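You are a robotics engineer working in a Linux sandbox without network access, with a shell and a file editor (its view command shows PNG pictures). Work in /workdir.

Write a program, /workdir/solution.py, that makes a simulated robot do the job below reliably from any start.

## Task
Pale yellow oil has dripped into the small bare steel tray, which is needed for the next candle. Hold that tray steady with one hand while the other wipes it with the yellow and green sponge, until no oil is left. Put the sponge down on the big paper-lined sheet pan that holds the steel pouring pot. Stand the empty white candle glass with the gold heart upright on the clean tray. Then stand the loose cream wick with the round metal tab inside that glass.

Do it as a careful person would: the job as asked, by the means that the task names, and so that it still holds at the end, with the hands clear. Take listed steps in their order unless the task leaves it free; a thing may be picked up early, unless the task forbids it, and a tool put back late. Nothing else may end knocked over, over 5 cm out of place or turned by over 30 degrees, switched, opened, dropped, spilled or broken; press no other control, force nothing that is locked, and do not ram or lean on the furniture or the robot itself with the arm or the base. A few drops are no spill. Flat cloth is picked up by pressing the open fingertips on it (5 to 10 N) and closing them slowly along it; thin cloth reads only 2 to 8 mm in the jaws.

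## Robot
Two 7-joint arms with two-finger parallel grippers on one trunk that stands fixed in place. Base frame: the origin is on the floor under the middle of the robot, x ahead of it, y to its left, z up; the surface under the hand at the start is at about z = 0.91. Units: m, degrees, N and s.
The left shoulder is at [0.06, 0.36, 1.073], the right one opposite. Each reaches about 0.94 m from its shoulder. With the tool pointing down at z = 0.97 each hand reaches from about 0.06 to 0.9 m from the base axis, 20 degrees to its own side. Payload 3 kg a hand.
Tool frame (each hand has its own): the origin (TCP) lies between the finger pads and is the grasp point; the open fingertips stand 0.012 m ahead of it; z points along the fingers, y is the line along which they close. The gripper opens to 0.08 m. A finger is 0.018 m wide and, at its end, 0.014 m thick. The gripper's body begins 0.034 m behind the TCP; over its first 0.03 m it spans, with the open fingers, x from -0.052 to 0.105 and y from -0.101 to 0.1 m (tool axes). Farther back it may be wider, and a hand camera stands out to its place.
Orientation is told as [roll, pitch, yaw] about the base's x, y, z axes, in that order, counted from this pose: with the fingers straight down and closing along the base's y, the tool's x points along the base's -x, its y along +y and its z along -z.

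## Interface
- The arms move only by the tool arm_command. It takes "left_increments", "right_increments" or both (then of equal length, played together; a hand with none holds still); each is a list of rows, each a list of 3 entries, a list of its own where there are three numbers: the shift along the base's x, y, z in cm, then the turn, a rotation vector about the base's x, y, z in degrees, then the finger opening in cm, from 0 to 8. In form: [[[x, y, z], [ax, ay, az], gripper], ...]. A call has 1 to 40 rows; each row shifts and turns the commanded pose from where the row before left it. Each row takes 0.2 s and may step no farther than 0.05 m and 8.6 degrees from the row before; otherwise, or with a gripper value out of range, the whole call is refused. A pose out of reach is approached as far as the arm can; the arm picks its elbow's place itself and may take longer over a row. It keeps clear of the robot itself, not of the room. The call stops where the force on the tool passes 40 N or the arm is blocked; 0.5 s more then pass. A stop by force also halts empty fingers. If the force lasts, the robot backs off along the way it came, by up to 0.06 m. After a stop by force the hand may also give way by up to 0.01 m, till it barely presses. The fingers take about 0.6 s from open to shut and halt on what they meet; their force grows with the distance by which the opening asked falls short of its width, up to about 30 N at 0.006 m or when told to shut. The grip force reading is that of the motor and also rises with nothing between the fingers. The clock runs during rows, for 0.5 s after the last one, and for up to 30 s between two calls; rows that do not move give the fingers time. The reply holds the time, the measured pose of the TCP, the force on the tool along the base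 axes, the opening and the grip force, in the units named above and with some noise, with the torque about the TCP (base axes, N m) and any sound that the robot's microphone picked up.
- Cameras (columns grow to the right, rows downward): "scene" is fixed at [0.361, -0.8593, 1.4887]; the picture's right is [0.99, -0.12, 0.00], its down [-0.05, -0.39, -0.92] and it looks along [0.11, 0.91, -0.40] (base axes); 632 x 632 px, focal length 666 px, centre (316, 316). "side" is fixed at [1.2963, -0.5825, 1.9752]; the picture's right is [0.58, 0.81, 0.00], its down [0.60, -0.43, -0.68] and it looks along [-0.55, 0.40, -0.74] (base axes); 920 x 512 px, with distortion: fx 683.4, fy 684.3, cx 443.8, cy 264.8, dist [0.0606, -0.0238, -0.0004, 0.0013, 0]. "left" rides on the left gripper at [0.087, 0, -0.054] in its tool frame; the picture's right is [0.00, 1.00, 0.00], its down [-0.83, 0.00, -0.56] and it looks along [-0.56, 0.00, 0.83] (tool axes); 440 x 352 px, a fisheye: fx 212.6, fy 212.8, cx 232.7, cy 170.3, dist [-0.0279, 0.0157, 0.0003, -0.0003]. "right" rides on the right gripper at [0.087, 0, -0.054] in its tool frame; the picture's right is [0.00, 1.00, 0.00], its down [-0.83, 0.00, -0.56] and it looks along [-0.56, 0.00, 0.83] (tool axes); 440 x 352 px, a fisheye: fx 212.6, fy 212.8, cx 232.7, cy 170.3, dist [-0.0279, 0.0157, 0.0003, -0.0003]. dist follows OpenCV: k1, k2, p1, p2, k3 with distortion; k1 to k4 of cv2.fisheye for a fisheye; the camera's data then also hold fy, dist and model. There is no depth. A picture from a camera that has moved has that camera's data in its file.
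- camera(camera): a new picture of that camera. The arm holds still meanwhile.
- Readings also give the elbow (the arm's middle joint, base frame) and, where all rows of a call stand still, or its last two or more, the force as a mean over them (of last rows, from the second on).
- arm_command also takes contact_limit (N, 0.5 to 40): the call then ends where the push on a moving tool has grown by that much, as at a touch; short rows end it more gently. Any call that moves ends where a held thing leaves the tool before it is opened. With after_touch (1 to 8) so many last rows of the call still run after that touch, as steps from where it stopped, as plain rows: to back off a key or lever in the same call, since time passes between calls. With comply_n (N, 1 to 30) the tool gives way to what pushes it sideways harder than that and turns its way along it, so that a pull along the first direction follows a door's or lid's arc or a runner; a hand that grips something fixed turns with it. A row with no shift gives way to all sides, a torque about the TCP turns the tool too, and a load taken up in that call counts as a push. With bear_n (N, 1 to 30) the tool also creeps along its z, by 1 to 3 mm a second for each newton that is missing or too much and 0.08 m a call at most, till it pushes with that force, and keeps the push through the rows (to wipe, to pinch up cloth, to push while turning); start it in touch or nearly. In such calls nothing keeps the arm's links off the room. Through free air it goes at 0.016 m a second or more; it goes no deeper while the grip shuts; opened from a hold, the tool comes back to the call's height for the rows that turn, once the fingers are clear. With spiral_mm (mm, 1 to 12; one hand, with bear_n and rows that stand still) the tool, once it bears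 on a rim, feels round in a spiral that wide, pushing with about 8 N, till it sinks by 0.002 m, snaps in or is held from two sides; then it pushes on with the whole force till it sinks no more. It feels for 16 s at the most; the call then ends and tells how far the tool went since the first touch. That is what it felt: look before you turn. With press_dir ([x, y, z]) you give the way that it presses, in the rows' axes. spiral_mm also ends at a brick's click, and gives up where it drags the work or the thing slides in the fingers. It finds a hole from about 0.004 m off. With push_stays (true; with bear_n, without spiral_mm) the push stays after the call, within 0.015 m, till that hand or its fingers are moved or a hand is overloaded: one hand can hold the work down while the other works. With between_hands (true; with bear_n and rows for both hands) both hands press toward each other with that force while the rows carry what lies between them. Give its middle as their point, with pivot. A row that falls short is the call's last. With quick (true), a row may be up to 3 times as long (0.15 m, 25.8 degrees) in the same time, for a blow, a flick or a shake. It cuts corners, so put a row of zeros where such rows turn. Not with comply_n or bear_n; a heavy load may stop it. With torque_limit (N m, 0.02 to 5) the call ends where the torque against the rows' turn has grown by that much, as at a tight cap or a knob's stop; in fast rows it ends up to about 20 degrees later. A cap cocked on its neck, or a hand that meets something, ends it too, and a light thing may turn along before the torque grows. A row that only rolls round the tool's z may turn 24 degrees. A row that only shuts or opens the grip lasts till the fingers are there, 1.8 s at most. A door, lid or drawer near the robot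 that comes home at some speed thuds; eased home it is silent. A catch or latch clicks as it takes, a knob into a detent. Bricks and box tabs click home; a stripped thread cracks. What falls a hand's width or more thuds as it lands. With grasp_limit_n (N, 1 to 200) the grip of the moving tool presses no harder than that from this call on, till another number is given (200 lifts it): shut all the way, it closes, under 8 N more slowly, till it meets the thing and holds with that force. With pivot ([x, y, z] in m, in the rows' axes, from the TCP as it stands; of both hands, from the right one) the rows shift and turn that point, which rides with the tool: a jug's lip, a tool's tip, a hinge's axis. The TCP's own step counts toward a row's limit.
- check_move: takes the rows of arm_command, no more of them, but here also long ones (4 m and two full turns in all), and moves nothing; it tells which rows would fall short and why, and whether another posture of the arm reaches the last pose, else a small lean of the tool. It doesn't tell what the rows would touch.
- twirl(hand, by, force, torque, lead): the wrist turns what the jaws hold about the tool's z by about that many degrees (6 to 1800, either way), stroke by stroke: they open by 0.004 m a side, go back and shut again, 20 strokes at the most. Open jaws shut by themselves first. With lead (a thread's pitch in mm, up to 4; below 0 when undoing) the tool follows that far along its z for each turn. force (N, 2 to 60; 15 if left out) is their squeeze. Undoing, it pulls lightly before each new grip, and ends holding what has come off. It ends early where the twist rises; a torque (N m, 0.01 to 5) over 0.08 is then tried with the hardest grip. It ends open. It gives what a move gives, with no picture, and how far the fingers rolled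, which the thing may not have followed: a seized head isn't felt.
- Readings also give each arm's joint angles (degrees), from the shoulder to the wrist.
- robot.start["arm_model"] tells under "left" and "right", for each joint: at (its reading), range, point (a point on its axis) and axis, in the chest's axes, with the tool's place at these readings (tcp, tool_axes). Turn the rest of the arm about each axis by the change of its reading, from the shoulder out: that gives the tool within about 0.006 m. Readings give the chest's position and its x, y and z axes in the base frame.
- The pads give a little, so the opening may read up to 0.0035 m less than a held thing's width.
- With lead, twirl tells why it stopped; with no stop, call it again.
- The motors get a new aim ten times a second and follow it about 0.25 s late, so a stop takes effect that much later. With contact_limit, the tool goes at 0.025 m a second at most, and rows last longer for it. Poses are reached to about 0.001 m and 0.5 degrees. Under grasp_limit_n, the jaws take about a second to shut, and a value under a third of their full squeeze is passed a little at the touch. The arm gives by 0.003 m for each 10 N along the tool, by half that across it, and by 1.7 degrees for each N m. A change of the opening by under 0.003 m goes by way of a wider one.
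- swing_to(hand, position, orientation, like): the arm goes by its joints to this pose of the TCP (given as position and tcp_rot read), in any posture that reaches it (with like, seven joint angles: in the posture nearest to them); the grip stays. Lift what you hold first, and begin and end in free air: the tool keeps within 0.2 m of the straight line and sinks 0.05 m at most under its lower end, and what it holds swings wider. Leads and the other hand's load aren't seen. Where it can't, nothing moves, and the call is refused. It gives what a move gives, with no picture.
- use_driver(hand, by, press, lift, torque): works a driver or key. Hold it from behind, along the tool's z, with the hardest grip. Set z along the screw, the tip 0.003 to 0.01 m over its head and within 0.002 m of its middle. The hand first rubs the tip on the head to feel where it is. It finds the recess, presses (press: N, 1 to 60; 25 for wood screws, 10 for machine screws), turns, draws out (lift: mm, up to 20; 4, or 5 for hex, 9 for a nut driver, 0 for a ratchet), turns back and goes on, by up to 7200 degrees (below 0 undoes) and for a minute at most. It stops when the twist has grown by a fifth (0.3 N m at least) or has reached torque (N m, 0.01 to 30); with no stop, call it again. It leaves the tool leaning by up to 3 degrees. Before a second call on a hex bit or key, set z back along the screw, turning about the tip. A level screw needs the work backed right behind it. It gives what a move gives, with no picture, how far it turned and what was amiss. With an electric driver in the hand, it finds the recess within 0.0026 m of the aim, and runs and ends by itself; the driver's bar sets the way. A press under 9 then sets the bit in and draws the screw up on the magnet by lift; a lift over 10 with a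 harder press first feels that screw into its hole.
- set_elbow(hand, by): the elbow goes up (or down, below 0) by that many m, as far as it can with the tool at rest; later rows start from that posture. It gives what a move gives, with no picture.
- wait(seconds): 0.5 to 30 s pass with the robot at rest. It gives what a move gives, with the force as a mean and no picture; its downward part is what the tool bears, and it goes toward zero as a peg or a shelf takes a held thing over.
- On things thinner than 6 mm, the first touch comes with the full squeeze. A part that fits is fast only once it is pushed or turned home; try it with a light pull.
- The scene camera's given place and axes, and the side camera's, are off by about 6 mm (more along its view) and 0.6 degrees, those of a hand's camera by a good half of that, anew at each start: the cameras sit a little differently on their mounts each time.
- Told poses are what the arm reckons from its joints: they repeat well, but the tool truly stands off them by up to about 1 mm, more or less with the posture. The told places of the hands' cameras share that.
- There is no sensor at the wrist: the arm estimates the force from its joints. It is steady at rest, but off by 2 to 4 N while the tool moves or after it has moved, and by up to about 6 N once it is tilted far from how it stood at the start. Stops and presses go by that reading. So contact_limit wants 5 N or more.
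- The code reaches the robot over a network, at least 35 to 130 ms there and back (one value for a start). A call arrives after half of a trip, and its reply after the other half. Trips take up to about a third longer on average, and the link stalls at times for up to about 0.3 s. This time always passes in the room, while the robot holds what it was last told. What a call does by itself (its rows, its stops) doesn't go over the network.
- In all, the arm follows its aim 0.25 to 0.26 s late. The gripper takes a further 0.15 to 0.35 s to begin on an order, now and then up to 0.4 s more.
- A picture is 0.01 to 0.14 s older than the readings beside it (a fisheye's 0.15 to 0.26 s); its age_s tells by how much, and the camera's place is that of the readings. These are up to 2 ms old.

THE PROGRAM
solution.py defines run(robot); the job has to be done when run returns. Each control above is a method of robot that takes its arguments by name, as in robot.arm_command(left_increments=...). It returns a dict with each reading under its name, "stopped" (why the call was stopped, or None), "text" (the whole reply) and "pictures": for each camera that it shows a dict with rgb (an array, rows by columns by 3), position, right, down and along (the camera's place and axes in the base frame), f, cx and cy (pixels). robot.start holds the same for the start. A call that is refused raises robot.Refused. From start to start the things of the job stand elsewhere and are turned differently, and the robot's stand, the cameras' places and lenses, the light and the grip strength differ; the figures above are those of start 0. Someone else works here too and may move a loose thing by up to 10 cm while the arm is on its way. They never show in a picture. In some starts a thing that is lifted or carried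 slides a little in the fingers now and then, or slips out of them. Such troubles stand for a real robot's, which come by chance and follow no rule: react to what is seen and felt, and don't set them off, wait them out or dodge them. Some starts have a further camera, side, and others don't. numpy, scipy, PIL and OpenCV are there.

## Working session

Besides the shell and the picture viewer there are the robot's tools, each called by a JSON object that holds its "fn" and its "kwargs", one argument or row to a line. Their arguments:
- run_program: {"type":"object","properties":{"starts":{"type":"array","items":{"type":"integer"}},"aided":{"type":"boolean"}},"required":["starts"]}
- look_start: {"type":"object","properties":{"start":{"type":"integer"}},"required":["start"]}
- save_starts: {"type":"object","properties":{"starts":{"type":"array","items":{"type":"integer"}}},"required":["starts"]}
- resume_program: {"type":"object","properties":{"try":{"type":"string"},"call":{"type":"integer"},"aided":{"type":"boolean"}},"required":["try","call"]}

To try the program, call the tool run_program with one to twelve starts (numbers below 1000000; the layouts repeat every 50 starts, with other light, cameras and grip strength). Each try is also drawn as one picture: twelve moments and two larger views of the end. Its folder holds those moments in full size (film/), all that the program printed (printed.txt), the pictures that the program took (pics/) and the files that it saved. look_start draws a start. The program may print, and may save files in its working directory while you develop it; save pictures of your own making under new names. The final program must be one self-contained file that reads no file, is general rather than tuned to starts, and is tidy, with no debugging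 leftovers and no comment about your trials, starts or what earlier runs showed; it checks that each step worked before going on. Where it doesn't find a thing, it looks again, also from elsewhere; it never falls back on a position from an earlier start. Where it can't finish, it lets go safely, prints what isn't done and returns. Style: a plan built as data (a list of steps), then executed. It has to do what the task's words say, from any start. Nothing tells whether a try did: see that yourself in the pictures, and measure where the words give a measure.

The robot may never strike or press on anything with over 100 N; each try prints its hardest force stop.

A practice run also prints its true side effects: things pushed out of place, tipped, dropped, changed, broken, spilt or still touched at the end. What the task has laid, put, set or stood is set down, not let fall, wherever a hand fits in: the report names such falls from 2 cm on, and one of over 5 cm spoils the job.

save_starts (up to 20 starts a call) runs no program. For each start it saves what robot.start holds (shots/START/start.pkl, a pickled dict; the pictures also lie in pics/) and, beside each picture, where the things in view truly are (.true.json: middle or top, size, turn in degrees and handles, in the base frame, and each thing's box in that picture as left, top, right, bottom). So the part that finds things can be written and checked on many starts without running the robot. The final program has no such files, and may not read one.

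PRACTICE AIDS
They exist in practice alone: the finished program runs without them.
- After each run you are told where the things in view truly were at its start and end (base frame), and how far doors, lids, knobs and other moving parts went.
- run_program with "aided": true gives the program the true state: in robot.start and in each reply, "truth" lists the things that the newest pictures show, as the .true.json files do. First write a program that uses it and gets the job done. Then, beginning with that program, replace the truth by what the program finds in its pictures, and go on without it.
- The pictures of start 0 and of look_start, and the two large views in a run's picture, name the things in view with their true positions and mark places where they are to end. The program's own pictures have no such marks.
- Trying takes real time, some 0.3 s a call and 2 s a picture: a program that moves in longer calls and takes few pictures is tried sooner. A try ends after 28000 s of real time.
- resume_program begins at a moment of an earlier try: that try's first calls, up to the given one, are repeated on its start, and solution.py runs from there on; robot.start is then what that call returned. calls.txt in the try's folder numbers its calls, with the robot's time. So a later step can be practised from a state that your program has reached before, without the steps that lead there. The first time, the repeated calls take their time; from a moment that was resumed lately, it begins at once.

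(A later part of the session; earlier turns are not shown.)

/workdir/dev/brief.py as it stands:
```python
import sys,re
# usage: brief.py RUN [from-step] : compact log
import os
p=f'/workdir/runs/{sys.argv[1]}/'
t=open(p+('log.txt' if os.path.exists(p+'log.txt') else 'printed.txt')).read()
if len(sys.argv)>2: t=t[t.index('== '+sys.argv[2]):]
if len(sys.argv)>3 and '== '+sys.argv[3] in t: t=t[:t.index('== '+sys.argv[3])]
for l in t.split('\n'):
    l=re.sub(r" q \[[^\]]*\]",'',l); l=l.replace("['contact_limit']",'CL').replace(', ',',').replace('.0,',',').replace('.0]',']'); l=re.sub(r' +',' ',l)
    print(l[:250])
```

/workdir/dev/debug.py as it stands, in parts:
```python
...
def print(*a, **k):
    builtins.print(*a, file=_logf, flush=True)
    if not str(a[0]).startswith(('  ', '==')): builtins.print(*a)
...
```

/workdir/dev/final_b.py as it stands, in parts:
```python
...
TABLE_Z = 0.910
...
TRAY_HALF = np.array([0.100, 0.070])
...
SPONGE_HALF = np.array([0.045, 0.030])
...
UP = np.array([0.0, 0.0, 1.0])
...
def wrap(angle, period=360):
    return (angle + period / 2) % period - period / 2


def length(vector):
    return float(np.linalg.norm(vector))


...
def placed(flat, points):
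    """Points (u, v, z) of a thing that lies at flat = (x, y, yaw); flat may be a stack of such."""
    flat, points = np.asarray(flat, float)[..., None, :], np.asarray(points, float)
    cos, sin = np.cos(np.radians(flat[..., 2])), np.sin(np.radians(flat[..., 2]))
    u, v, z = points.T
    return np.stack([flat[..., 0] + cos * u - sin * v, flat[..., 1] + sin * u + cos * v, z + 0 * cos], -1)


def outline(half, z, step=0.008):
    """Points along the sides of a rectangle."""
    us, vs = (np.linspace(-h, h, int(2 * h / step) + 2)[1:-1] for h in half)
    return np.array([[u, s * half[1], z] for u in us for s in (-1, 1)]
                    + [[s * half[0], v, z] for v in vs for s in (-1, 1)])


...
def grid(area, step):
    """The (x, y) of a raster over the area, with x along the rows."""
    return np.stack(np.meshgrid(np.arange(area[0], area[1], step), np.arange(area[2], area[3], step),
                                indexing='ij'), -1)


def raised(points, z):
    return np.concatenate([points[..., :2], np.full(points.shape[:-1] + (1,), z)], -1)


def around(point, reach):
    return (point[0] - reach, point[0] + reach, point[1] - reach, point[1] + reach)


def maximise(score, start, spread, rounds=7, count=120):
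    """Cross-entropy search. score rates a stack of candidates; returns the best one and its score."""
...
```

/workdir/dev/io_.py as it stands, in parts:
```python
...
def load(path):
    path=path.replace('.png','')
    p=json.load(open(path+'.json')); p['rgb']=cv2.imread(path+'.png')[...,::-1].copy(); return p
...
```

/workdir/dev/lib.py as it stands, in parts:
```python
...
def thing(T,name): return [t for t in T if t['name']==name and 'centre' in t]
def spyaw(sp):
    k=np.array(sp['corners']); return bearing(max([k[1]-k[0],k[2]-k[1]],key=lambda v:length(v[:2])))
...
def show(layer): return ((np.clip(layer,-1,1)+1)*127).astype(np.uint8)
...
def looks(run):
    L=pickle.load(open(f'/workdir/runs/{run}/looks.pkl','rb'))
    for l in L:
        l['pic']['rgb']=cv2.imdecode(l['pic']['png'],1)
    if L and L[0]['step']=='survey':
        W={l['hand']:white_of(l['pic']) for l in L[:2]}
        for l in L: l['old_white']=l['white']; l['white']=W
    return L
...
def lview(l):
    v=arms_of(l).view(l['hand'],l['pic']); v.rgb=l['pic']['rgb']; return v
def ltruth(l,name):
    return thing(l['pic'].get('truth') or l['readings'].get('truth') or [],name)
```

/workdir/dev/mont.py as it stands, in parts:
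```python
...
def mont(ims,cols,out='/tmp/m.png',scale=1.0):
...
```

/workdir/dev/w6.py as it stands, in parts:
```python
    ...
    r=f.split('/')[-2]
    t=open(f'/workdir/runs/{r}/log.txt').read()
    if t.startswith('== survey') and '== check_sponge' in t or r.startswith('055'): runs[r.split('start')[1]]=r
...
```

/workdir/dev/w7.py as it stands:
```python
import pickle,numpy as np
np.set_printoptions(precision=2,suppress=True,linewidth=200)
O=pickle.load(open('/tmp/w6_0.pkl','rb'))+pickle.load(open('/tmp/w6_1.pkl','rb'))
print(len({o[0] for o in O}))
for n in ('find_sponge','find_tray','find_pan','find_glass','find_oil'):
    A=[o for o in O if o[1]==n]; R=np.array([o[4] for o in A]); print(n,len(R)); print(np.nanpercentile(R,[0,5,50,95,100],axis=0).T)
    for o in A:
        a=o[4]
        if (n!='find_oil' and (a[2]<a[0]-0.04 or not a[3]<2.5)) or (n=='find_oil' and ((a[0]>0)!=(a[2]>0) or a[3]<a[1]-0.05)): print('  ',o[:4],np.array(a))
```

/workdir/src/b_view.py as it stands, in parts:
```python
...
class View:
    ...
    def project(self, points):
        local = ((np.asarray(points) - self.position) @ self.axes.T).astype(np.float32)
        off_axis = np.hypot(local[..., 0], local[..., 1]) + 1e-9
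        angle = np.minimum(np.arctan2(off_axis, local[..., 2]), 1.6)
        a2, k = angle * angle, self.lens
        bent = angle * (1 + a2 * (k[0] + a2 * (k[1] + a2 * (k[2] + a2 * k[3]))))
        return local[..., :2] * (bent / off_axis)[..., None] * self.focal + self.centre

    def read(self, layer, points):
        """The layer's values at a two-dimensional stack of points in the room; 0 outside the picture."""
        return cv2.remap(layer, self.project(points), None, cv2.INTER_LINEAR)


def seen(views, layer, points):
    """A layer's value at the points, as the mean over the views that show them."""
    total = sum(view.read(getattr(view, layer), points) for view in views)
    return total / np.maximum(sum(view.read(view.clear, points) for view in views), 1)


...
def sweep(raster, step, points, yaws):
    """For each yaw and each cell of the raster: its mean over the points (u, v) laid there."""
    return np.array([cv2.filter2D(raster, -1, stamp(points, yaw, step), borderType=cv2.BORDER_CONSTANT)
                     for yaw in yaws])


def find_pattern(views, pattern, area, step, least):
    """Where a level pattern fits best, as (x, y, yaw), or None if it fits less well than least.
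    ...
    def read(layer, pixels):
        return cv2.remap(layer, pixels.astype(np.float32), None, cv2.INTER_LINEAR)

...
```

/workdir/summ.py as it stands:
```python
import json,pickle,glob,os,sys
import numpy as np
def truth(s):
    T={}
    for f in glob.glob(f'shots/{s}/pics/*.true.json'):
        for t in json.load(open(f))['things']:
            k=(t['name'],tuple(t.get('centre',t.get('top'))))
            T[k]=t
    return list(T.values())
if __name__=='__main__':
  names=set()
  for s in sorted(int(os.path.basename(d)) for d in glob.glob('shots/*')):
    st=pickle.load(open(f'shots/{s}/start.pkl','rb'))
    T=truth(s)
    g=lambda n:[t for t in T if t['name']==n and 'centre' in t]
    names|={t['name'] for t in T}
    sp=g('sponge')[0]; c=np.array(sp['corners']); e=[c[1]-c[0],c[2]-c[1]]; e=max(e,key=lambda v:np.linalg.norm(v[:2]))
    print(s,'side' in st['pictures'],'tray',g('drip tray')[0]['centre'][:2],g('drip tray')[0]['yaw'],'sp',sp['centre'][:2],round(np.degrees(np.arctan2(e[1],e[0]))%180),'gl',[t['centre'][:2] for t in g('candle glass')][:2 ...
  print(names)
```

```bash
cd /workdir/dev; sed -i "s#    t=open(f'/workdir/runs/{r}/log.txt').read()#    if not os.path.exists(f'/workdir/runs/{r}/log.txt'): continue\n    t=open(f'/workdir/runs/{r}/log.txt').read()#" w6.py; export OMP_NUM_THREADS=1; time (python w6.py 0 & python w6.py 1; wait); python w7.py
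```

```text
44
find_sponge 142
[[ 0.48  0.62  0.81  0.99  1.  ]
 [ 0.01  0.03  0.16  7.63 13.41]
 [ 0.52  0.63  0.81  0.99  1.  ]
 [ 0.01  0.03  0.22  8.02 15.08]]
   ('020_start13', 'find_sponge', [4], 'take_sponge') [0.81 4.79 0.82 4.78]
   ('020_start15', 'find_sponge', [4], 'take_sponge') [0.77 6.86 0.76 8.4 ]
   ('020_start15', 'find_sponge', [10], 'check_sponge_on_pan') [0.67 6.17 0.65 6.53]
   ('021_start17', 'find_sponge', [10], 'check_sponge_on_pan') [0.81 4.97 0.81 4.97]
   ('031_start19', 'find_sponge', [4], 'take_sponge') [0.85 2.48 0.85 2.51]
   ('031_start19', 'find_sponge', [10], 'check_sponge_on_pan') [0.78 3.51 0.78 3.51]
   ('021_start22', 'find_sponge', [10], 'check_sponge_on_pan') [0.75 3.33 0.75 3.33]
   ('021_start25', 'find_sponge', [10], 'check_sponge_on_pan') [0.82 5.   0.82 4.82]
   ('038_start20', 'find_sponge', [4], 'take_sponge') [0.69 7.71 0.7  7.77]
   ('038_start20', 'find_sponge', [11], 'check_sponge_on_pan') [ 0.62 13.41  0.62 13.15]
   ('035_start0', 'find_sponge', [4], 'take_sponge') [0.82 3.64 0.82 3.65]
   ('035_start0', 'find_sponge', [10], 'check_sponge_on_pan') [0.77 3.59 0.77 3.59]
   ('035_start3', 'find_sponge', [10], 'check_sponge_on_pan') [0.74 8.37 0.73 5.3 ]
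   ('035_start70', 'find_sponge', [4], 'take_sponge') [0.75 4.84 0.77 3.49]
   ('035_start70', 'find_sponge', [11], 'check_sponge_on_pan') [0.65 6.71 0.67 4.53]
   ('038_start29', 'find_sponge', [4], 'take_sponge') [0.74 5.38 0.75 8.45]
   ('038_start29', 'find_sponge', [10], 'check_sponge_on_pan') [0.63 4.06 0.63 5.79]
   ('038_start58', 'find_sponge', [4], 'take_sponge') [0.85 3.79 0.85 3.78]
   ('040_start54', 'find_sponge', [12], 'check_sponge_on_pan') [0.84 4.39 0.84 4.39]
   ('055_start125', 'find_sponge', [4], 'take_sponge') [0.82 3.31 0.82 3.28]
   ('055_start125', 'find_sponge', [10], 'check_sponge_on_pan') [0.73 8.15 0.73 8.23]
   ('055_start80', 'find_sponge', [4], 'take_sponge') [0.8  3.49 0.8  3.53]
   ('055_start80', 'find_sponge', [10], 'check_sponge_on_pan') [0.71 3.61 0.71 3.57]
   ('020_start10', 'find_sponge', [4], 'take_sponge') [0.82 3.52 0.82 3.56]
   ('020_start10', 'find_sponge', [10], 'check_sponge_on_pan') [0.78 5.36 0.78 5.01]
   ('020_start12', 'find_sponge', [11], 'check_sponge_on_pan') [0.8  3.55 0.79 4.14]
   ('020_start14', 'find_sponge', [4], 'take_sponge') [0.8  3.52 0.81 3.61]
   ('020_start14', 'find_sponge', [10], 'check_sponge_on_pan') [0.72 3.39 0.73 3.35]
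   ('020_start16', 'find_sponge', [10], 'check_sponge_on_pan') [0.79 3.66 0.79 3.66]
   ('021_start18', 'find_sponge', [4], 'take_sponge') [0.69 7.85 0.7  8.03]
   ('021_start18', 'find_sponge', [10], 'check_sponge_on_pan') [ 0.62 12.78  0.62 12.57]
   ('021_start21', 'find_sponge', [4], 'take_sponge') [0.73 3.75 0.73 3.75]
   ('021_start21', 'find_sponge', [10], 'check_sponge_on_pan') [0.63 7.44 0.63 7.46]
   ('021_start28', 'find_sponge', [4], 'take_sponge') [0.9  0.07 0.89 4.11]
   ('021_start28', 'find_sponge', [10], 'check_sponge_on_pan') [0.82 3.65 0.82 3.65]
   ('035_start2', 'find_sponge', [4], 'take_sponge') [0.66 7.64 0.68 7.59]
   ('035_start2', 'find_sponge', [10], 'check_sponge_on_pan') [0.63 5.51 0.63 5.68]
   ('035_start74', 'find_sponge', [4], 'take_sponge') [0.78 3.28 0.78 3.43]
   ('035_start74', 'find_sponge', [10], 'check_sponge_on_pan') [0.64 7.74 0.64 7.69]
   ('040_start61', 'find_sponge', [4], 'take_sponge') [0.84 0.13 0.84 3.39]
   ('040_start61', 'find_sponge', [6], 'take_sponge') [0.86 3.45 0.86 3.47]
   ('040_start61', 'find_sponge', [12], 'check_sponge_on_pan') [0.79 0.04 0.78 3.45]
   ('040_start66', 'find_sponge', [12], 'check_sponge_on_pan') [0.81 3.38 0.81 3.52]
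   ('055_start121', 'find_sponge', [10], 'check_sponge_on_pan') [0.83 3.57 0.83 3.53]
   ('055_start134', 'find_sponge', [2, 3, 0, 1], 'survey') [0.61 0.16 0.66 2.75]
   ('055_start134', 'find_sponge', [4], 'take_sponge') [ 0.52  4.7   0.62 15.08]
   ('055_start134', 'find_sponge', [5], 'take_sponge') [0.5  0.03 0.62 8.81]
   ('055_start134', 'find_sponge', [6], 'take_sponge') [0.48 3.32 0.62 7.08]
find_tray 351
[[ 0.43  0.61  0.76  0.88  0.93]
 [ 0.01  0.03  0.11  4.02 14.51]
 [ 0.43  0.61  0.75  0.87  0.93]
 [ 0.01  0.04  0.2   4.51 14.51]]
   ('020_start11', 'find_tray', [6], 'hold_tray') [0.82 4.34 0.8  4.47]
   ('020_start11', 'find_tray', [7, 8], 'check_tray_clean') [0.8  0.09 0.78 3.75]
   ('020_start13', 'find_tray', [2], 'survey') [0.77 0.08 0.77 4.06]
   ('020_start15', 'find_tray', [8], 'check_tray_clean') [0.84 4.84 0.82 5.06]
   ('021_start25', 'find_tray', [8], 'check_tray_clean') [0.75 2.77 0.75 2.84]
   ('031_start27', 'find_tray', [8], 'check_tray_clean') [0.81 3.82 0.8  3.75]
   ('038_start20', 'find_tray', [7, 8], 'check_tray_clean') [0.85 4.11 0.85 4.13]
   ('038_start20', 'find_tray', [8], 'check_tray_clean') [0.83 3.44 0.83 3.37]
   ('035_start0', 'find_tray', [2], 'survey') [0.8  6.02 0.79 6.  ]
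   ('038_start58', 'find_tray', [2], 'survey') [0.75 0.15 0.77 3.67]
   ('038_start58', 'find_tray', [8], 'check_tray_clean') [0.72 4.01 0.73 5.36]
   ('040_start54', 'find_tray', [2], 'survey') [0.76 3.92 0.77 3.82]
   ('040_start54', 'find_tray', [7, 8], 'hold_tray') [0.77 5.03 0.76 5.13]
   ('040_start54', 'find_tray', [10], 'check_tray_clean') [0.79 4.41 0.79 4.56]
   ('040_start62', 'find_tray', [8], 'hold_tray') [0.79 0.02 0.76 3.11]
   ('055_start103', 'find_tray', [8], 'check_tray_clean') [0.75 3.82 0.73 3.97]
   ('055_start116', 'find_tray', [5, 6], 'hold_tray') [ 0.49  0.04  0.58 14.51]
   ('055_start116', 'find_tray', [6], 'hold_tray') [0.5  2.4  0.58 3.99]
   ('055_start80', 'find_tray', [8], 'check_tray_clean') [0.78 3.38 0.77 3.6 ]
   ('020_start10', 'find_tray', [8], 'check_tray_clean') [0.76 3.92 0.76 3.91]
   ('020_start12', 'find_tray', [6, 7], 'hold_tray') [0.79 0.1  0.76 4.96]
   ('020_start12', 'find_tray', [9], 'check_tray_clean') [0.8  0.14 0.78 4.17]
   ('020_start14', 'find_tray', [8], 'check_tray_clean') [0.81 0.06 0.81 4.1 ]
   ('020_start16', 'find_tray', [5, 6], 'hold_tray') [0.75 3.52 0.76 3.47]
   ('020_start16', 'find_tray', [6], 'hold_tray') [0.74 4.94 0.74 4.87]
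   ('020_start16', 'find_tray', [7, 8], 'check_tray_clean') [0.74 6.68 0.75 5.18]
   ('021_start21', 'find_tray', [5, 6], 'hold_tray') [0.77 4.13 0.75 4.23]
   ('021_start21', 'find_tray', [6], 'hold_tray') [0.75 0.1  0.73 3.6 ]
   ('038_start24', 'find_tray', [8], 'check_tray_clean') [0.72 0.04 0.71 3.98]
   ('035_start2', 'find_tray', [5, 6], 'hold_tray') [0.76 5.03 0.75 5.11]
   ('035_start2', 'find_tray', [7, 8], 'check_tray_clean') [0.75 0.09 0.72 5.03]
   ('038_start5', 'find_tray', [2], 'survey') [0.63 0.14 0.7  9.72]
   ('038_start5', 'find_tray', [5, 6], 'hold_tray') [0.54 0.05 0.59 6.19]
   ('038_start5', 'find_tray', [6], 'hold_tray') [0.61 1.   0.65 5.29]
   ('038_start5', 'find_tray', [8], 'check_tray_clean') [0.61 0.02 0.65 5.13]
   ('040_start61', 'find_tray', [7, 8], 'hold_tray') [0.81 0.06 0.79 4.53]
   ('040_start61', 'find_tray', [9, 10], 'check_tray_clean') [0.8  0.03 0.78 3.97]
   ('040_start66', 'find_tray', [8], 'hold_tray') [0.63 2.95 0.65 3.24]
   ('042_start34', 'find_tray', [6], 'hold_tray') [0.77 3.81 0.79 3.92]
   ('042_start34', 'find_tray', [8], 'check_tray_clean') [0.78 4.19 0.79 4.5 ]
   ('055_start134', 'find_tray', [2], 'survey') [ 0.46 14.51  0.67  7.51]
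   ('055_start134', 'find_tray', [10], 'check_tray_clean') [0.84 4.78 0.84 4.78]
   ('055_start84', 'find_tray', [6], 'hold_tray') [0.71 5.65 0.7  3.32]
find_pan 44
[[0.41 0.5  0.58 0.64 0.67]
 [0.03 0.04 0.12 0.45 4.14]
 [0.5  0.53 0.6  0.65 0.67]
 [0.05 0.07 0.24 0.72 1.31]]
find_glass 278
[[0.74 0.79 0.86 0.92 0.94]
 [0.01 0.03 0.1  0.75 2.  ]
 [0.74 0.79 0.86 0.92 0.94]
 [0.01 0.02 0.11 0.75 2.  ]]
find_oil 90
[[  0.     0.     0.   296.   317.  ]
 [  0.53   0.91   1.     1.     1.  ]
 [  0.     0.     0.   296.   317.  ]
 [  0.53   0.91   1.     1.     1.  ]]
real	2m2.750s
user	3m50.338s
sys	0m11.027s
```

```bash
cd /workdir/dev; cat > w8.py <<'E'
from lib import *
ims=[]
for r,k,name in (('055_start134',4,'s'),('055_start134',6,'s'),('038_start20',4,'s'),('038_start20',11,'s'),('055_start116',5,'t'),('055_start116',6,'t'),('038_start5',5,'t'),('055_start134',2,'t')):
    L=looks(r); v=lview(L[k]); im=v.rgb[...,::-1].copy()
    f=(find_sponge if name=='s' else find_tray)([v]); half,z=(SPONGE_HALF,TABLE_Z+0.03) if name=='s' else (TRAY_HALF,TABLE_Z+.009)
    lay=cv2.cvtColor(show(v.green if name=='s' else v.grey),cv2.COLOR_GRAY2BGR)
    for q in v.project(placed(f,outline(half,z))): cv2.circle(lay,tuple(np.rint(q).astype(int)),1,(0,0,255),-1)
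    t=ltruth(L[k],'sponge' if name=='s' else 'drip tray')
    print(r,k,f,find_pattern.fit,t and t[0]['centre'])
    ims+=[im,lay]
mont(ims,4)
E
python w8.py; python brief.py 055_start134 2>/dev/null | head -5; cd ..; python dev/brief.py 055_start134 take_sponge hold_tray | cut -c1-200 | head -40
```

```text
055_start134 4 [  0.40954334  -0.1387748  100.78351168] 0.6162124276161194 [0.407, -0.13, 0.926]
055_start134 6 [ 0.40310859 -0.12564403 99.47612178] 0.6237215399742126 [0.403, -0.13, 0.926]
038_start20 4 [ 4.36416235e-01 -6.99643166e-02  1.37405058e+02] 0.6982604265213013 []
038_start20 11 [ 6.55852105e-01 -1.53607555e-01  1.76900402e+02] 0.6144437789916992 []
055_start116 5 [ 0.43373598  0.127834   62.67315842] 0.5807145833969116 [0.429, 0.136, 0.915]
055_start116 6 [ 0.42725683  0.14174576 62.66013567] 0.5837441682815552 [0.429, 0.136, 0.915]
038_start5 5 [ 0.47717843  0.13264239 89.2575097 ] 0.5504430532455444 []
055_start134 2 [  0.48057234   0.13670648 110.73980809] 0.6734329462051392 [0.483, 0.137, 0.915]
== survey t=0.0 sp[0.407,-0.13,0.926] y0.942 t tr[0.483,0.137,0.915] y111.0 t0 gl[0.766,-0.009,0.956] y-91.0 t0 wi[0.799,-0.077,0.918] y-91.0 t93 gl[0.768,0.093,0.956] y-91.0 t0
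 > find_pan [0,1] [0.7832,-0.0755,89.2908] fit 0.41 
 > find_tray [0,1] [0.4815,0.1331,111.0883] fit 0.68 
 3.0 l n5 [0.4415,0.1936,1.1599] [-15,0,-0] e0.5 F [-1.1,-0.1,0.1] w 0.0802 0.2 
 3.0 r n7 [0.713,-0.1147,1.1303] [10,0,-0] e0.8 F [1.3,-0.1,0.7] w 0.0802 0.1 
== take_sponge t=3.0 sp[0.407,-0.13,0.926] y0.942 t tr[0.483,0.137,0.915] y111.0 t0 gl[0.766,-0.009,0.956] y-91.0 t0 wi[0.799,-0.077,0.918] y-91.0 t93 gl[0.768,0.093,0.956] y-91.0 t0
 7.7 l n9 [0.4054,-0.1321,1.0366] [-80,-18,-0] e1.1 F [-0.6,-0.9,-0.9] w 0.0802 0.1 
 7.7 r n13 [0.3792,-0.5003,1.22] [45,-0,0] e0.9 F [0.3,1,-0.7] w 0.0802 0.1 
 > find_sponge [4] [0.4035,-0.1414,100.558] fit 0.52 
 8.8 l n2 [0.4029,-0.1408,0.9634] [-80,-18,0] e0.9 F [-0.6,0.7,-0.9] w 0.0802 0.0 
 10.8 l n7 [0.4041,-0.1416,0.9367] [-80,-18,-0] e0.7 F [-0.9,0.2,-2] w 0.0802 0.1 CL 
 12.9 l n0 [0.4041,-0.1414,0.937] [-80,-18,-0] e0.4 F [-1,0,-1.2] w 0.0562 2.3 stopped in row 2 (left hand): the held thing left the tool; the commanded pose is now the measured one 
 14.5 l n0 [0.4041,-0.1414,0.9371] [-80,-18,-0] e0.1 F [-1.3,-0.5,-1.5] w 0.0798 0.2 
wipe the oil out of the tray: the left hand didn't close on the sponge
 16.2 l n6 [0.4041,-0.1416,1.0397] [-79,-18,-0] e0.4 F [-0.7,-0.7,-1] w 0.0798 0.1 
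== take_sponge t=16.2 sp[0.403,-0.13,0.926] y0.942 t tr[0.483,0.137,0.915] y111.0 t0 gl[0.766,-0.009,0.956] y-91.0 t0 wi[0.799,-0.077,0.918] y-91.0 t93 gl[0.768,0.093,0.956] y-91.0 t0
 17.2 l n1 [0.4037,-0.1417,1.0374] [-79,-18,-0] e0.6 F [-0.7,0.8,-0.1] w 0.0798 0.0 
 17.2 r n1 [0.3797,-0.5003,1.2197] [45,-0,0] e0.5 F [0.6,0.7,-0.3] w 0.0802 0.1 
 > find_sponge [5] [0.3973,-0.1221,91.2984] fit 0.5 
 18.5 l n2 [0.3972,-0.1218,1.0368] [-89,-18,0] e0.4 F [-0.8,0.7,-1.1] w 0.0798 0.1 
 18.5 r n1 [0.38,-0.4996,1.2203] [45,0,-0] e0.5 F [0.7,0,-0.3] w 0.0802 0.0 
 > find_sponge [6] [0.3976,-0.121,90.8725] fit 0.48 
 19.6 l n2 [0.3978,-0.1207,0.9638] [-89,-18,0] e0.9 F [-0.6,0,0.4] w 0.0798 0.0 
 21.5 l n7 [0.3976,-0.121,0.9361] [-89,-18,0] e0.9 F [0,0.2,0.4] w 0.0798 0.1 CL 
 23.6 l n0 [0.3974,-0.1209,0.9365] [-89,-18,0] e0.5 F [-0.1,-0.1,0.2] w 0.0555 3.0 stopped in row 2 (left hand): the held thing left the tool; the commanded pose is now the measured one 
 25.3 l n3 [0.3978,-0.1211,0.9873] [-89,-18,-0] e0.3 F [0.1,1.1,0.5] w 0.0467 5.0 stopped in row 3 (left hand): the held thing left the tool; the commanded pose is now the measured one 
```

View /tmp/m.png

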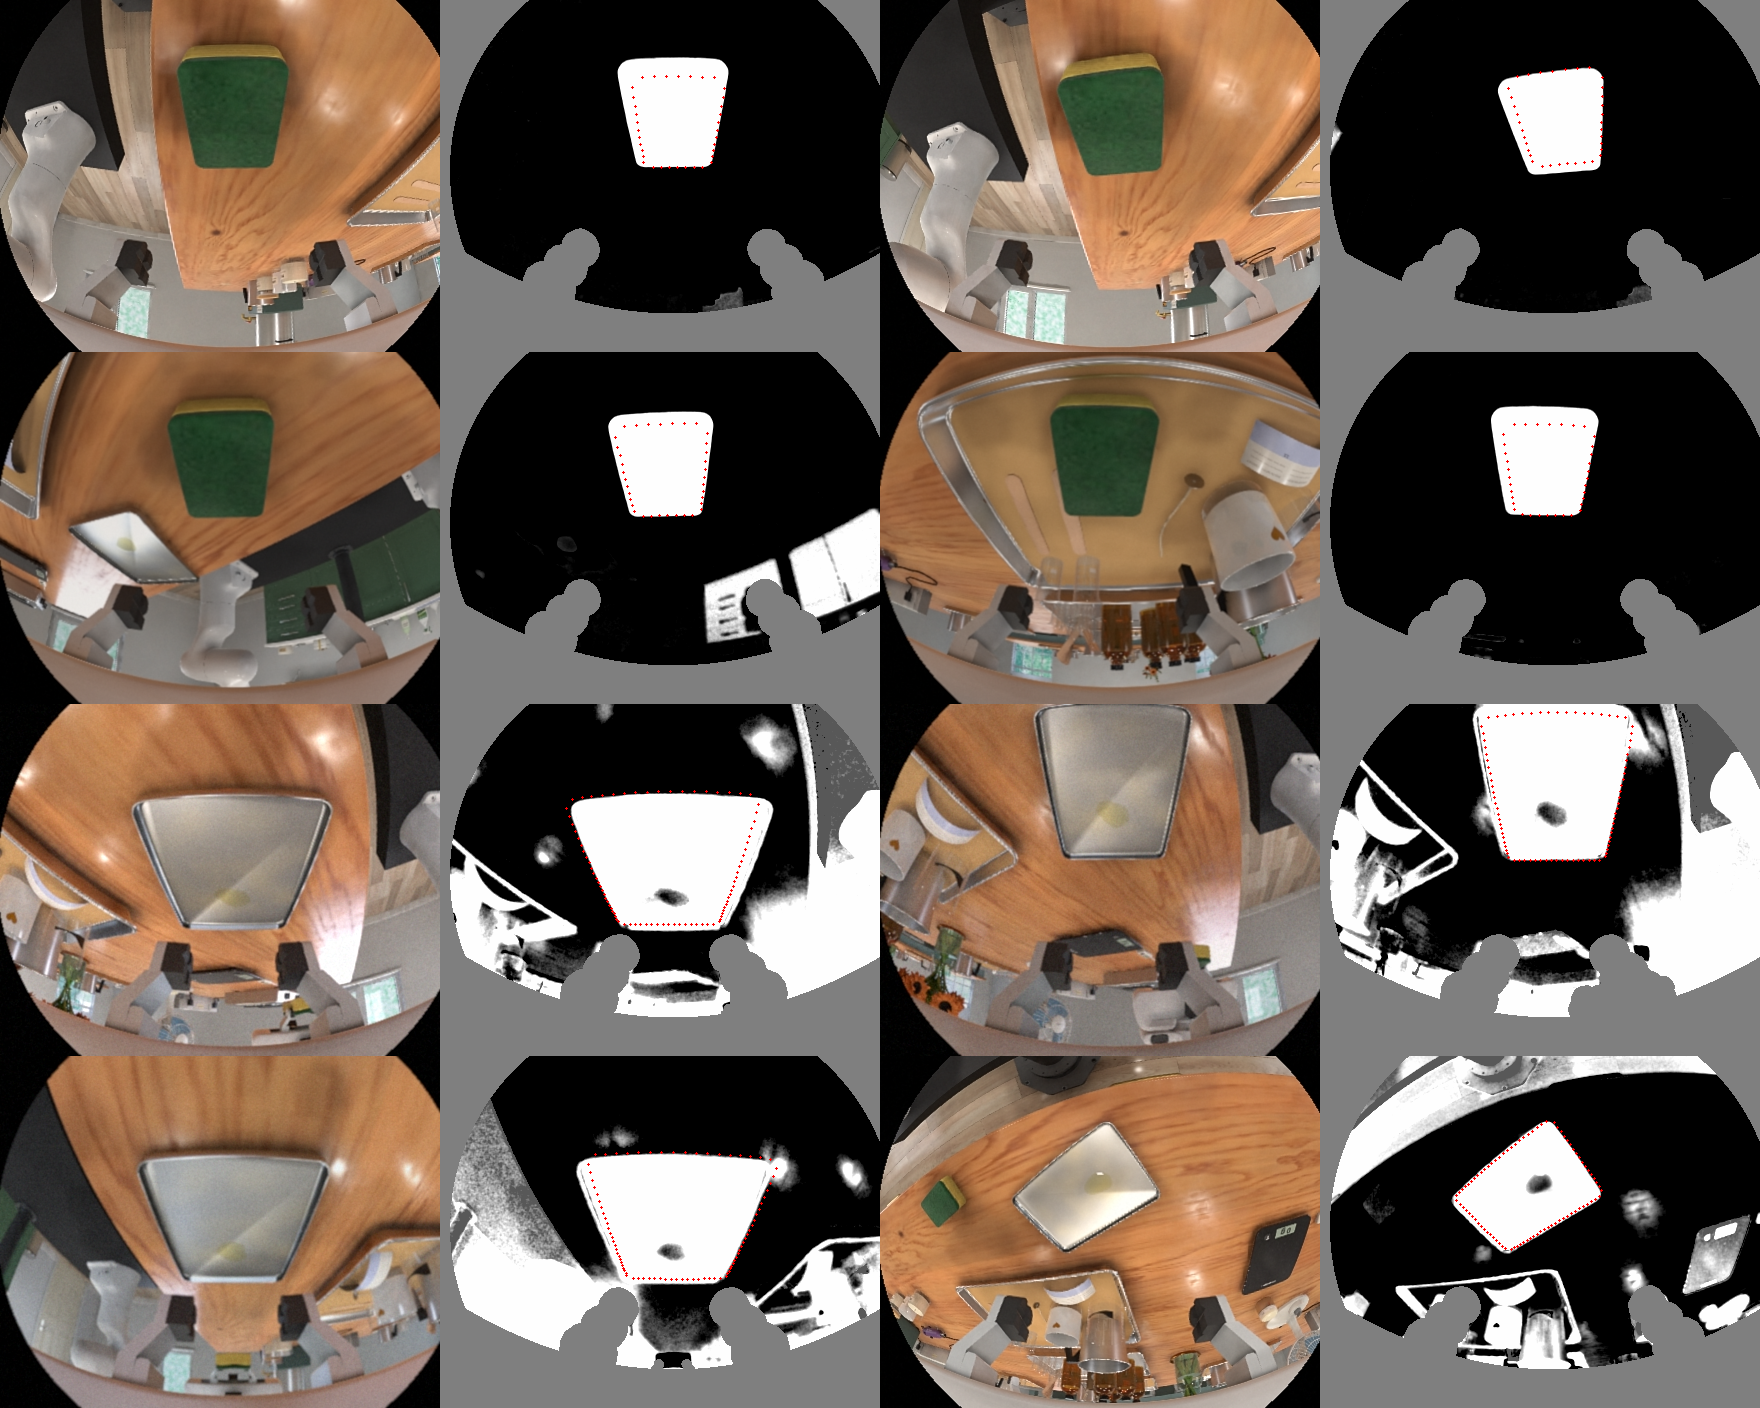

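```bash
cd /workdir/dev; cat > w9.py <<'E'
from lib import *
import re,ast
os.chdir('/workdir')
def fp(views, pattern, area, step, least):
    cells, yaws = grid(area, step), np.arange(0, 180, 6)
    scores = sum(weight * sweep(seen(views, layer, raised(cells, points[:, 2].mean())), step, points, yaws)
                 for layer, weight, points in pattern)
    turn, row, column = np.unravel_index(scores.argmax(), scores.shape)
    def score(flats):
        lift = flats[:, 3, None, None] * UP
        return sum(weight * seen(views, layer, placed(flats, points) + lift).mean(1) for layer, weight, points in pattern) - K * flats[:, 3] ** 2
    flat, fit = maximise(score, [*cells[row, column], yaws[turn], 0], [step, step, 3, 0.006], rounds=8, count=80)
    fp.dz=flat[3]; fp0.fit=fit
    return flat[:3] if fit > least else None
fp0=find_pattern
runs={}
for f in sorted(glob.glob('/workdir/runs/*/looks.pkl')):
    r=f.split('/')[-2]
    if not os.path.exists(f'/workdir/runs/{r}/log.txt'): continue
    t=open(f'/workdir/runs/{r}/log.txt').read()
    if t.startswith('== survey') and '== check_sponge' in t or r.startswith('055'): runs[r.split('start')[1]]=r
part=int(sys.argv[1]); out=[]
for s,r in list(runs.items())[part::2]:
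    L=looks(r); n=int(s)%50; T=truth(n if n<30 else n+100); done=set()
    for line in open(f'/workdir/runs/{r}/log.txt'):
        m=re.match(r'  > (find_sponge|find_tray|find_pan) (\[[^\]]*\]) (.*) fit',line)
        if not m or m[3]=='None': continue
        name,ks=m[1],ast.literal_eval(m[2]); res=[]; st=L[ks[0]]['step']
        if st not in ('survey','take_sponge','hold_tray','stand_glass_on_tray'): continue
        if name=='find_pan': t=[t for t in T if t['name']=='front sheet pan'][0]; c,yaw=t['top'][:2],t['yaw']
        else:
            nm='sponge' if name=='find_sponge' else 'drip tray'
            t=(ltruth(L[ks[0]],nm) or thing(T,nm))[0]; c=t['centre'][:2]; yaw=spyaw(t) if nm=='sponge' else t['yaw']
        x=np.array(ast.literal_eval(m[3]))
        if length(x[:2]-c)>0.02: continue
        vs=[lview(L[k]) for k in ks]
        for K in (None,50,200,600):
            find_pattern=fp0 if K is None else fp; fp.dz=0
            find_pattern.fit=0
            y=globals()[name](vs,around(x,{'find_pan':0.3}.get(name,0.15)))
            res.append([fp0.fit]+([np.nan]*2 if y is None else [1000*length(y[:2]-c),abs(wrap(y[2]-yaw,180))])+[1000*fp.dz])
        out.append((r,name,ks,st,res))
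pickle.dump(out,open(f'/tmp/w9_{part}.pkl','wb'))
E
export OMP_NUM_THREADS=1; time (python w9.py 0 & python w9.py 1; wait); cat > w10.py <<'E'
import pickle,numpy as np
np.set_printoptions(precision=2,suppress=True,linewidth=200)
O=pickle.load(open('/tmp/w9_0.pkl','rb'))+pickle.load(open('/tmp/w9_1.pkl','rb'))
for key in sorted({(o[1],o[3],min(len(o[2]),2)) for o in O}):
    R=np.array([o[4] for o in O if (o[1],o[3],min(len(o[2]),2))==key]); print(key,len(R))
    for k in range(R.shape[1]): print('   fit',np.nanpercentile(R[:,k,0],[0,50]),'err',np.nanpercentile(R[:,k,1],[50,90,100]),'yaw',np.nanpercentile(R[:,k,2],[50,100]),'dz',np.nanpercentile(R[:,k,3],[0,50,100]),np.isnan(R[:,k,1]).sum())
E
python w10.py
```

```text
('find_pan', 'survey', 2) 44
   fit [0.5 0.6] err [4.39 7.11 9.01] yaw [0.42 0.82] dz [0. 0. 0.] 0
   fit [0.5 0.6] err [4.39 7.11 9.01] yaw [0.42 0.82] dz [0. 0. 0.] 0
   fit [0.5 0.6] err [4.39 7.11 9.01] yaw [0.42 0.82] dz [0. 0. 0.] 0
   fit [0.5 0.6] err [4.39 7.11 9.01] yaw [0.42 0.82] dz [0. 0. 0.] 0
('find_sponge', 'survey', 2) 44
   fit [0.52 0.79] err [ 4.43 12.49 15.06] yaw [ 0.53 13.22] dz [0. 0. 0.] 0
   fit [0.52 0.79] err [ 4.43 12.49 15.06] yaw [ 0.53 13.22] dz [0. 0. 0.] 0
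   fit [0.52 0.79] err [ 4.43 12.49 15.06] yaw [ 0.53 13.22] dz [0. 0. 0.] 0
   fit [0.52 0.79] err [ 4.43 12.49 15.06] yaw [ 0.53 13.22] dz [0. 0. 0.] 0
('find_sponge', 'take_sponge', 1) 54
   fit [0.62 0.85] err [4.14 7.06 9.15] yaw [0.38 2.48] dz [0. 0. 0.] 0
   fit [0.62 0.85] err [4.14 7.06 9.15] yaw [0.38 2.48] dz [0. 0. 0.] 0
   fit [0.62 0.85] err [4.14 7.06 9.15] yaw [0.38 2.48] dz [0. 0. 0.] 0
   fit [0.62 0.85] err [4.14 7.06 9.15] yaw [0.38 2.48] dz [0. 0. 0.] 0
('find_tray', 'hold_tray', 1) 44
   fit [0.58 0.76] err [ 4.98  8.67 11.78] yaw [0.35 3.19] dz [0. 0. 0.] 0
   fit [0.58 0.76] err [ 4.98  8.67 11.78] yaw [0.35 3.19] dz [0. 0. 0.] 0
   fit [0.58 0.76] err [ 4.98  8.67 11.78] yaw [0.35 3.19] dz [0. 0. 0.] 0
   fit [0.58 0.76] err [ 4.98  8.67 11.78] yaw [0.35 3.19] dz [0. 0. 0.] 0
('find_tray', 'hold_tray', 2) 44
   fit [0.58 0.76] err [3.51 6.86 8.24] yaw [0.34 2.06] dz [0. 0. 0.] 0
   fit [0.58 0.76] err [3.51 6.86 8.24] yaw [0.34 2.06] dz [0. 0. 0.] 0
   fit [0.58 0.76] err [3.51 6.86 8.24] yaw [0.34 2.06] dz [0. 0. 0.] 0
   fit [0.58 0.76] err [3.51 6.86 8.24] yaw [0.34 2.06] dz [0. 0. 0.] 0
('find_tray', 'stand_glass_on_tray', 1) 43
   fit [0.57 0.71] err [ 7.09 13.45 16.82] yaw [0.3  1.12] dz [0. 0. 0.] 0
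   fit [0.57 0.71] err [ 7.09 13.45 16.82] yaw [0.3  1.12] dz [0. 0. 0.] 0
   fit [0.57 0.71] err [ 7.09 13.45 16.82] yaw [0.3  1.12] dz [0. 0. 0.] 0
   fit [0.57 0.71] err [ 7.09 13.45 16.82] yaw [0.3  1.12] dz [0. 0. 0.] 0
('find_tray', 'survey', 1) 46
   fit [0.67 0.82] err [4.06 7.41 8.46] yaw [0.18 1.07] dz [0. 0. 0.] 0
   fit [0.67 0.82] err [4.06 7.41 8.46] yaw [0.18 1.07] dz [0. 0. 0.] 0
   fit [0.67 0.82] err [4.06 7.41 8.46] yaw [0.18 1.07] dz [0. 0. 0.] 0
   fit [0.67 0.82] err [4.06 7.41 8.46] yaw [0.18 1.07] dz [0. 0. 0.] 0
('find_tray', 'survey', 2) 44
   fit [0.43 0.74] err [ 4.2   6.73 11.87] yaw [0.29 2.42] dz [0. 0. 0.] 0
   fit [0.43 0.74] err [ 4.2   6.73 11.87] yaw [0.29 2.42] dz [0. 0. 0.] 0
   fit [0.43 0.74] err [ 4.2   6.73 11.87] yaw [0.29 2.42] dz [0. 0. 0.] 0
   fit [0.43 0.74] err [ 4.2   6.73 11.87] yaw [0.29 2.42] dz [0. 0. 0.] 0
real	1m18.655s
user	2m32.235s
sys	0m1.992s
```

```bash
cd /workdir/dev; sed -i 's/^import re,ast/import re,ast,lib/; s/find_pattern=fp0 if K is None else fp; fp.dz=0/lib.find_pattern=fp0 if K is None else fp; fp.dz=0/; /find_pattern.fit=0/d' w9.py; export OMP_NUM_THREADS=1; time (python w9.py 0 & python w9.py 1; wait); python w10.py
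```

```text
('find_pan', 'survey', 2) 44
   fit [0.5 0.6] err [4.39 7.11 9.01] yaw [0.42 0.82] dz [0. 0. 0.] 0
   fit [0.51 0.61] err [4.03 6.63 8.16] yaw [0.4  0.91] dz [-7.13  1.27 11.29] 0
   fit [0.51 0.61] err [4.07 6.27 8.23] yaw [0.38 0.9 ] dz [-6.42  1.13 10.54] 0
   fit [0.51 0.61] err [4.17 6.02 8.01] yaw [0.4  0.84] dz [-5.54  0.83  7.22] 0
('find_sponge', 'survey', 2) 44
   fit [0.52 0.79] err [ 4.43 12.49 15.06] yaw [ 0.53 13.22] dz [0. 0. 0.] 0
   fit [0.73 0.82] err [ 4.11  6.96 10.75] yaw [0.4  1.19] dz [-11.14  -1.85   8.41] 0
   fit [0.73 0.82] err [4.06 6.9  9.83] yaw [0.46 2.99] dz [-10.43  -1.65   7.7 ] 0
   fit [0.72 0.81] err [4.1  6.64 8.95] yaw [0.34 1.39] dz [-8.8  -1.45  6.21] 0
('find_sponge', 'take_sponge', 1) 54
   fit [0.62 0.85] err [4.14 7.06 9.15] yaw [0.38 2.48] dz [0. 0. 0.] 0
   fit [0.86 1.  ] err [ 5.69  9.69 12.  ] yaw [0.38 2.56] dz [-0.9   5.96 13.87] 0
   fit [0.86 0.99] err [ 5.67  9.5  11.61] yaw [0.32 2.7 ] dz [-0.91  5.36 13.41] 0
   fit [0.86 0.98] err [ 5.14  9.2  11.63] yaw [0.39 2.7 ] dz [-0.63  4.81 12.74] 0
('find_tray', 'hold_tray', 1) 44
   fit [0.58 0.76] err [ 4.98  8.67 11.78] yaw [0.35 3.19] dz [0. 0. 0.] 0
   fit [0.74 0.87] err [ 4.37  9.44 10.98] yaw [0.22 1.24] dz [-4.35  6.74 13.58] 0
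   fit [0.74 0.86] err [ 3.94  9.18 10.95] yaw [0.22 1.25] dz [-4.31  6.62 13.43] 0
   fit [0.68 0.84] err [ 3.7   8.32 10.06] yaw [0.21 1.23] dz [-4.15  6.08 11.22] 0
('find_tray', 'hold_tray', 2) 44
   fit [0.58 0.76] err [3.51 6.86 8.24] yaw [0.34 2.06] dz [0. 0. 0.] 0
   fit [0.75 0.86] err [ 4.47  9.04 12.37] yaw [0.25 1.1 ] dz [-4.    5.57 13.64] 0
   fit [0.75 0.86] err [ 4.51  8.83 12.07] yaw [0.24 1.11] dz [-3.84  5.26 13.25] 0
   fit [0.75 0.84] err [ 4.4   8.48 11.71] yaw [0.23 1.05] dz [-3.66  4.76 12.59] 0
('find_tray', 'stand_glass_on_tray', 1) 43
   fit [0.57 0.71] err [ 7.09 13.45 16.82] yaw [0.3  1.12] dz [0. 0. 0.] 0
   fit [0.59 0.76] err [14.93 20.11 25.61] yaw [0.27 1.23] dz [-4.87  6.38 13.49] 0
   fit [0.59 0.75] err [13.29 17.85 24.16] yaw [0.19 1.29] dz [-3.4   5.16 10.45] 0
   fit [0.58 0.73] err [11.09 16.21 21.69] yaw [0.24 0.94] dz [-2.47  3.5   7.11] 0
('find_tray', 'survey', 1) 46
   fit [0.67 0.82] err [4.06 7.41 8.46] yaw [0.18 1.07] dz [0. 0. 0.] 0
   fit [0.88 0.93] err [ 4.95  9.24 10.77] yaw [0.13 0.96] dz [-0.16  9.75 20.29] 0
   fit [0.87 0.91] err [ 4.64  9.04 10.44] yaw [0.13 0.94] dz [-0.21  8.85 18.98] 0
   fit [0.77 0.89] err [4.18 8.55 9.96] yaw [0.17 1.07] dz [-0.42  7.24 12.07] 0
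('find_tray', 'survey', 2) 44
   fit [0.43 0.74] err [ 4.2   6.73 11.87] yaw [0.29 2.42] dz [0. 0. 0.] 0
   fit [0.45 0.78] err [ 3.68  8.14 12.32] yaw [0.3  1.46] dz [-7.98  3.23 14.15] 0
   fit [0.44 0.77] err [ 3.69  8.11 12.18] yaw [0.28 1.83] dz [-6.97  2.77 12.33] 0
   fit [0.43 0.77] err [ 3.99  7.94 12.13] yaw [0.37 2.14] dz [-3.88  1.8   9.83] 0
real	1m31.327s
user	2m57.410s
sys	0m2.080s
```

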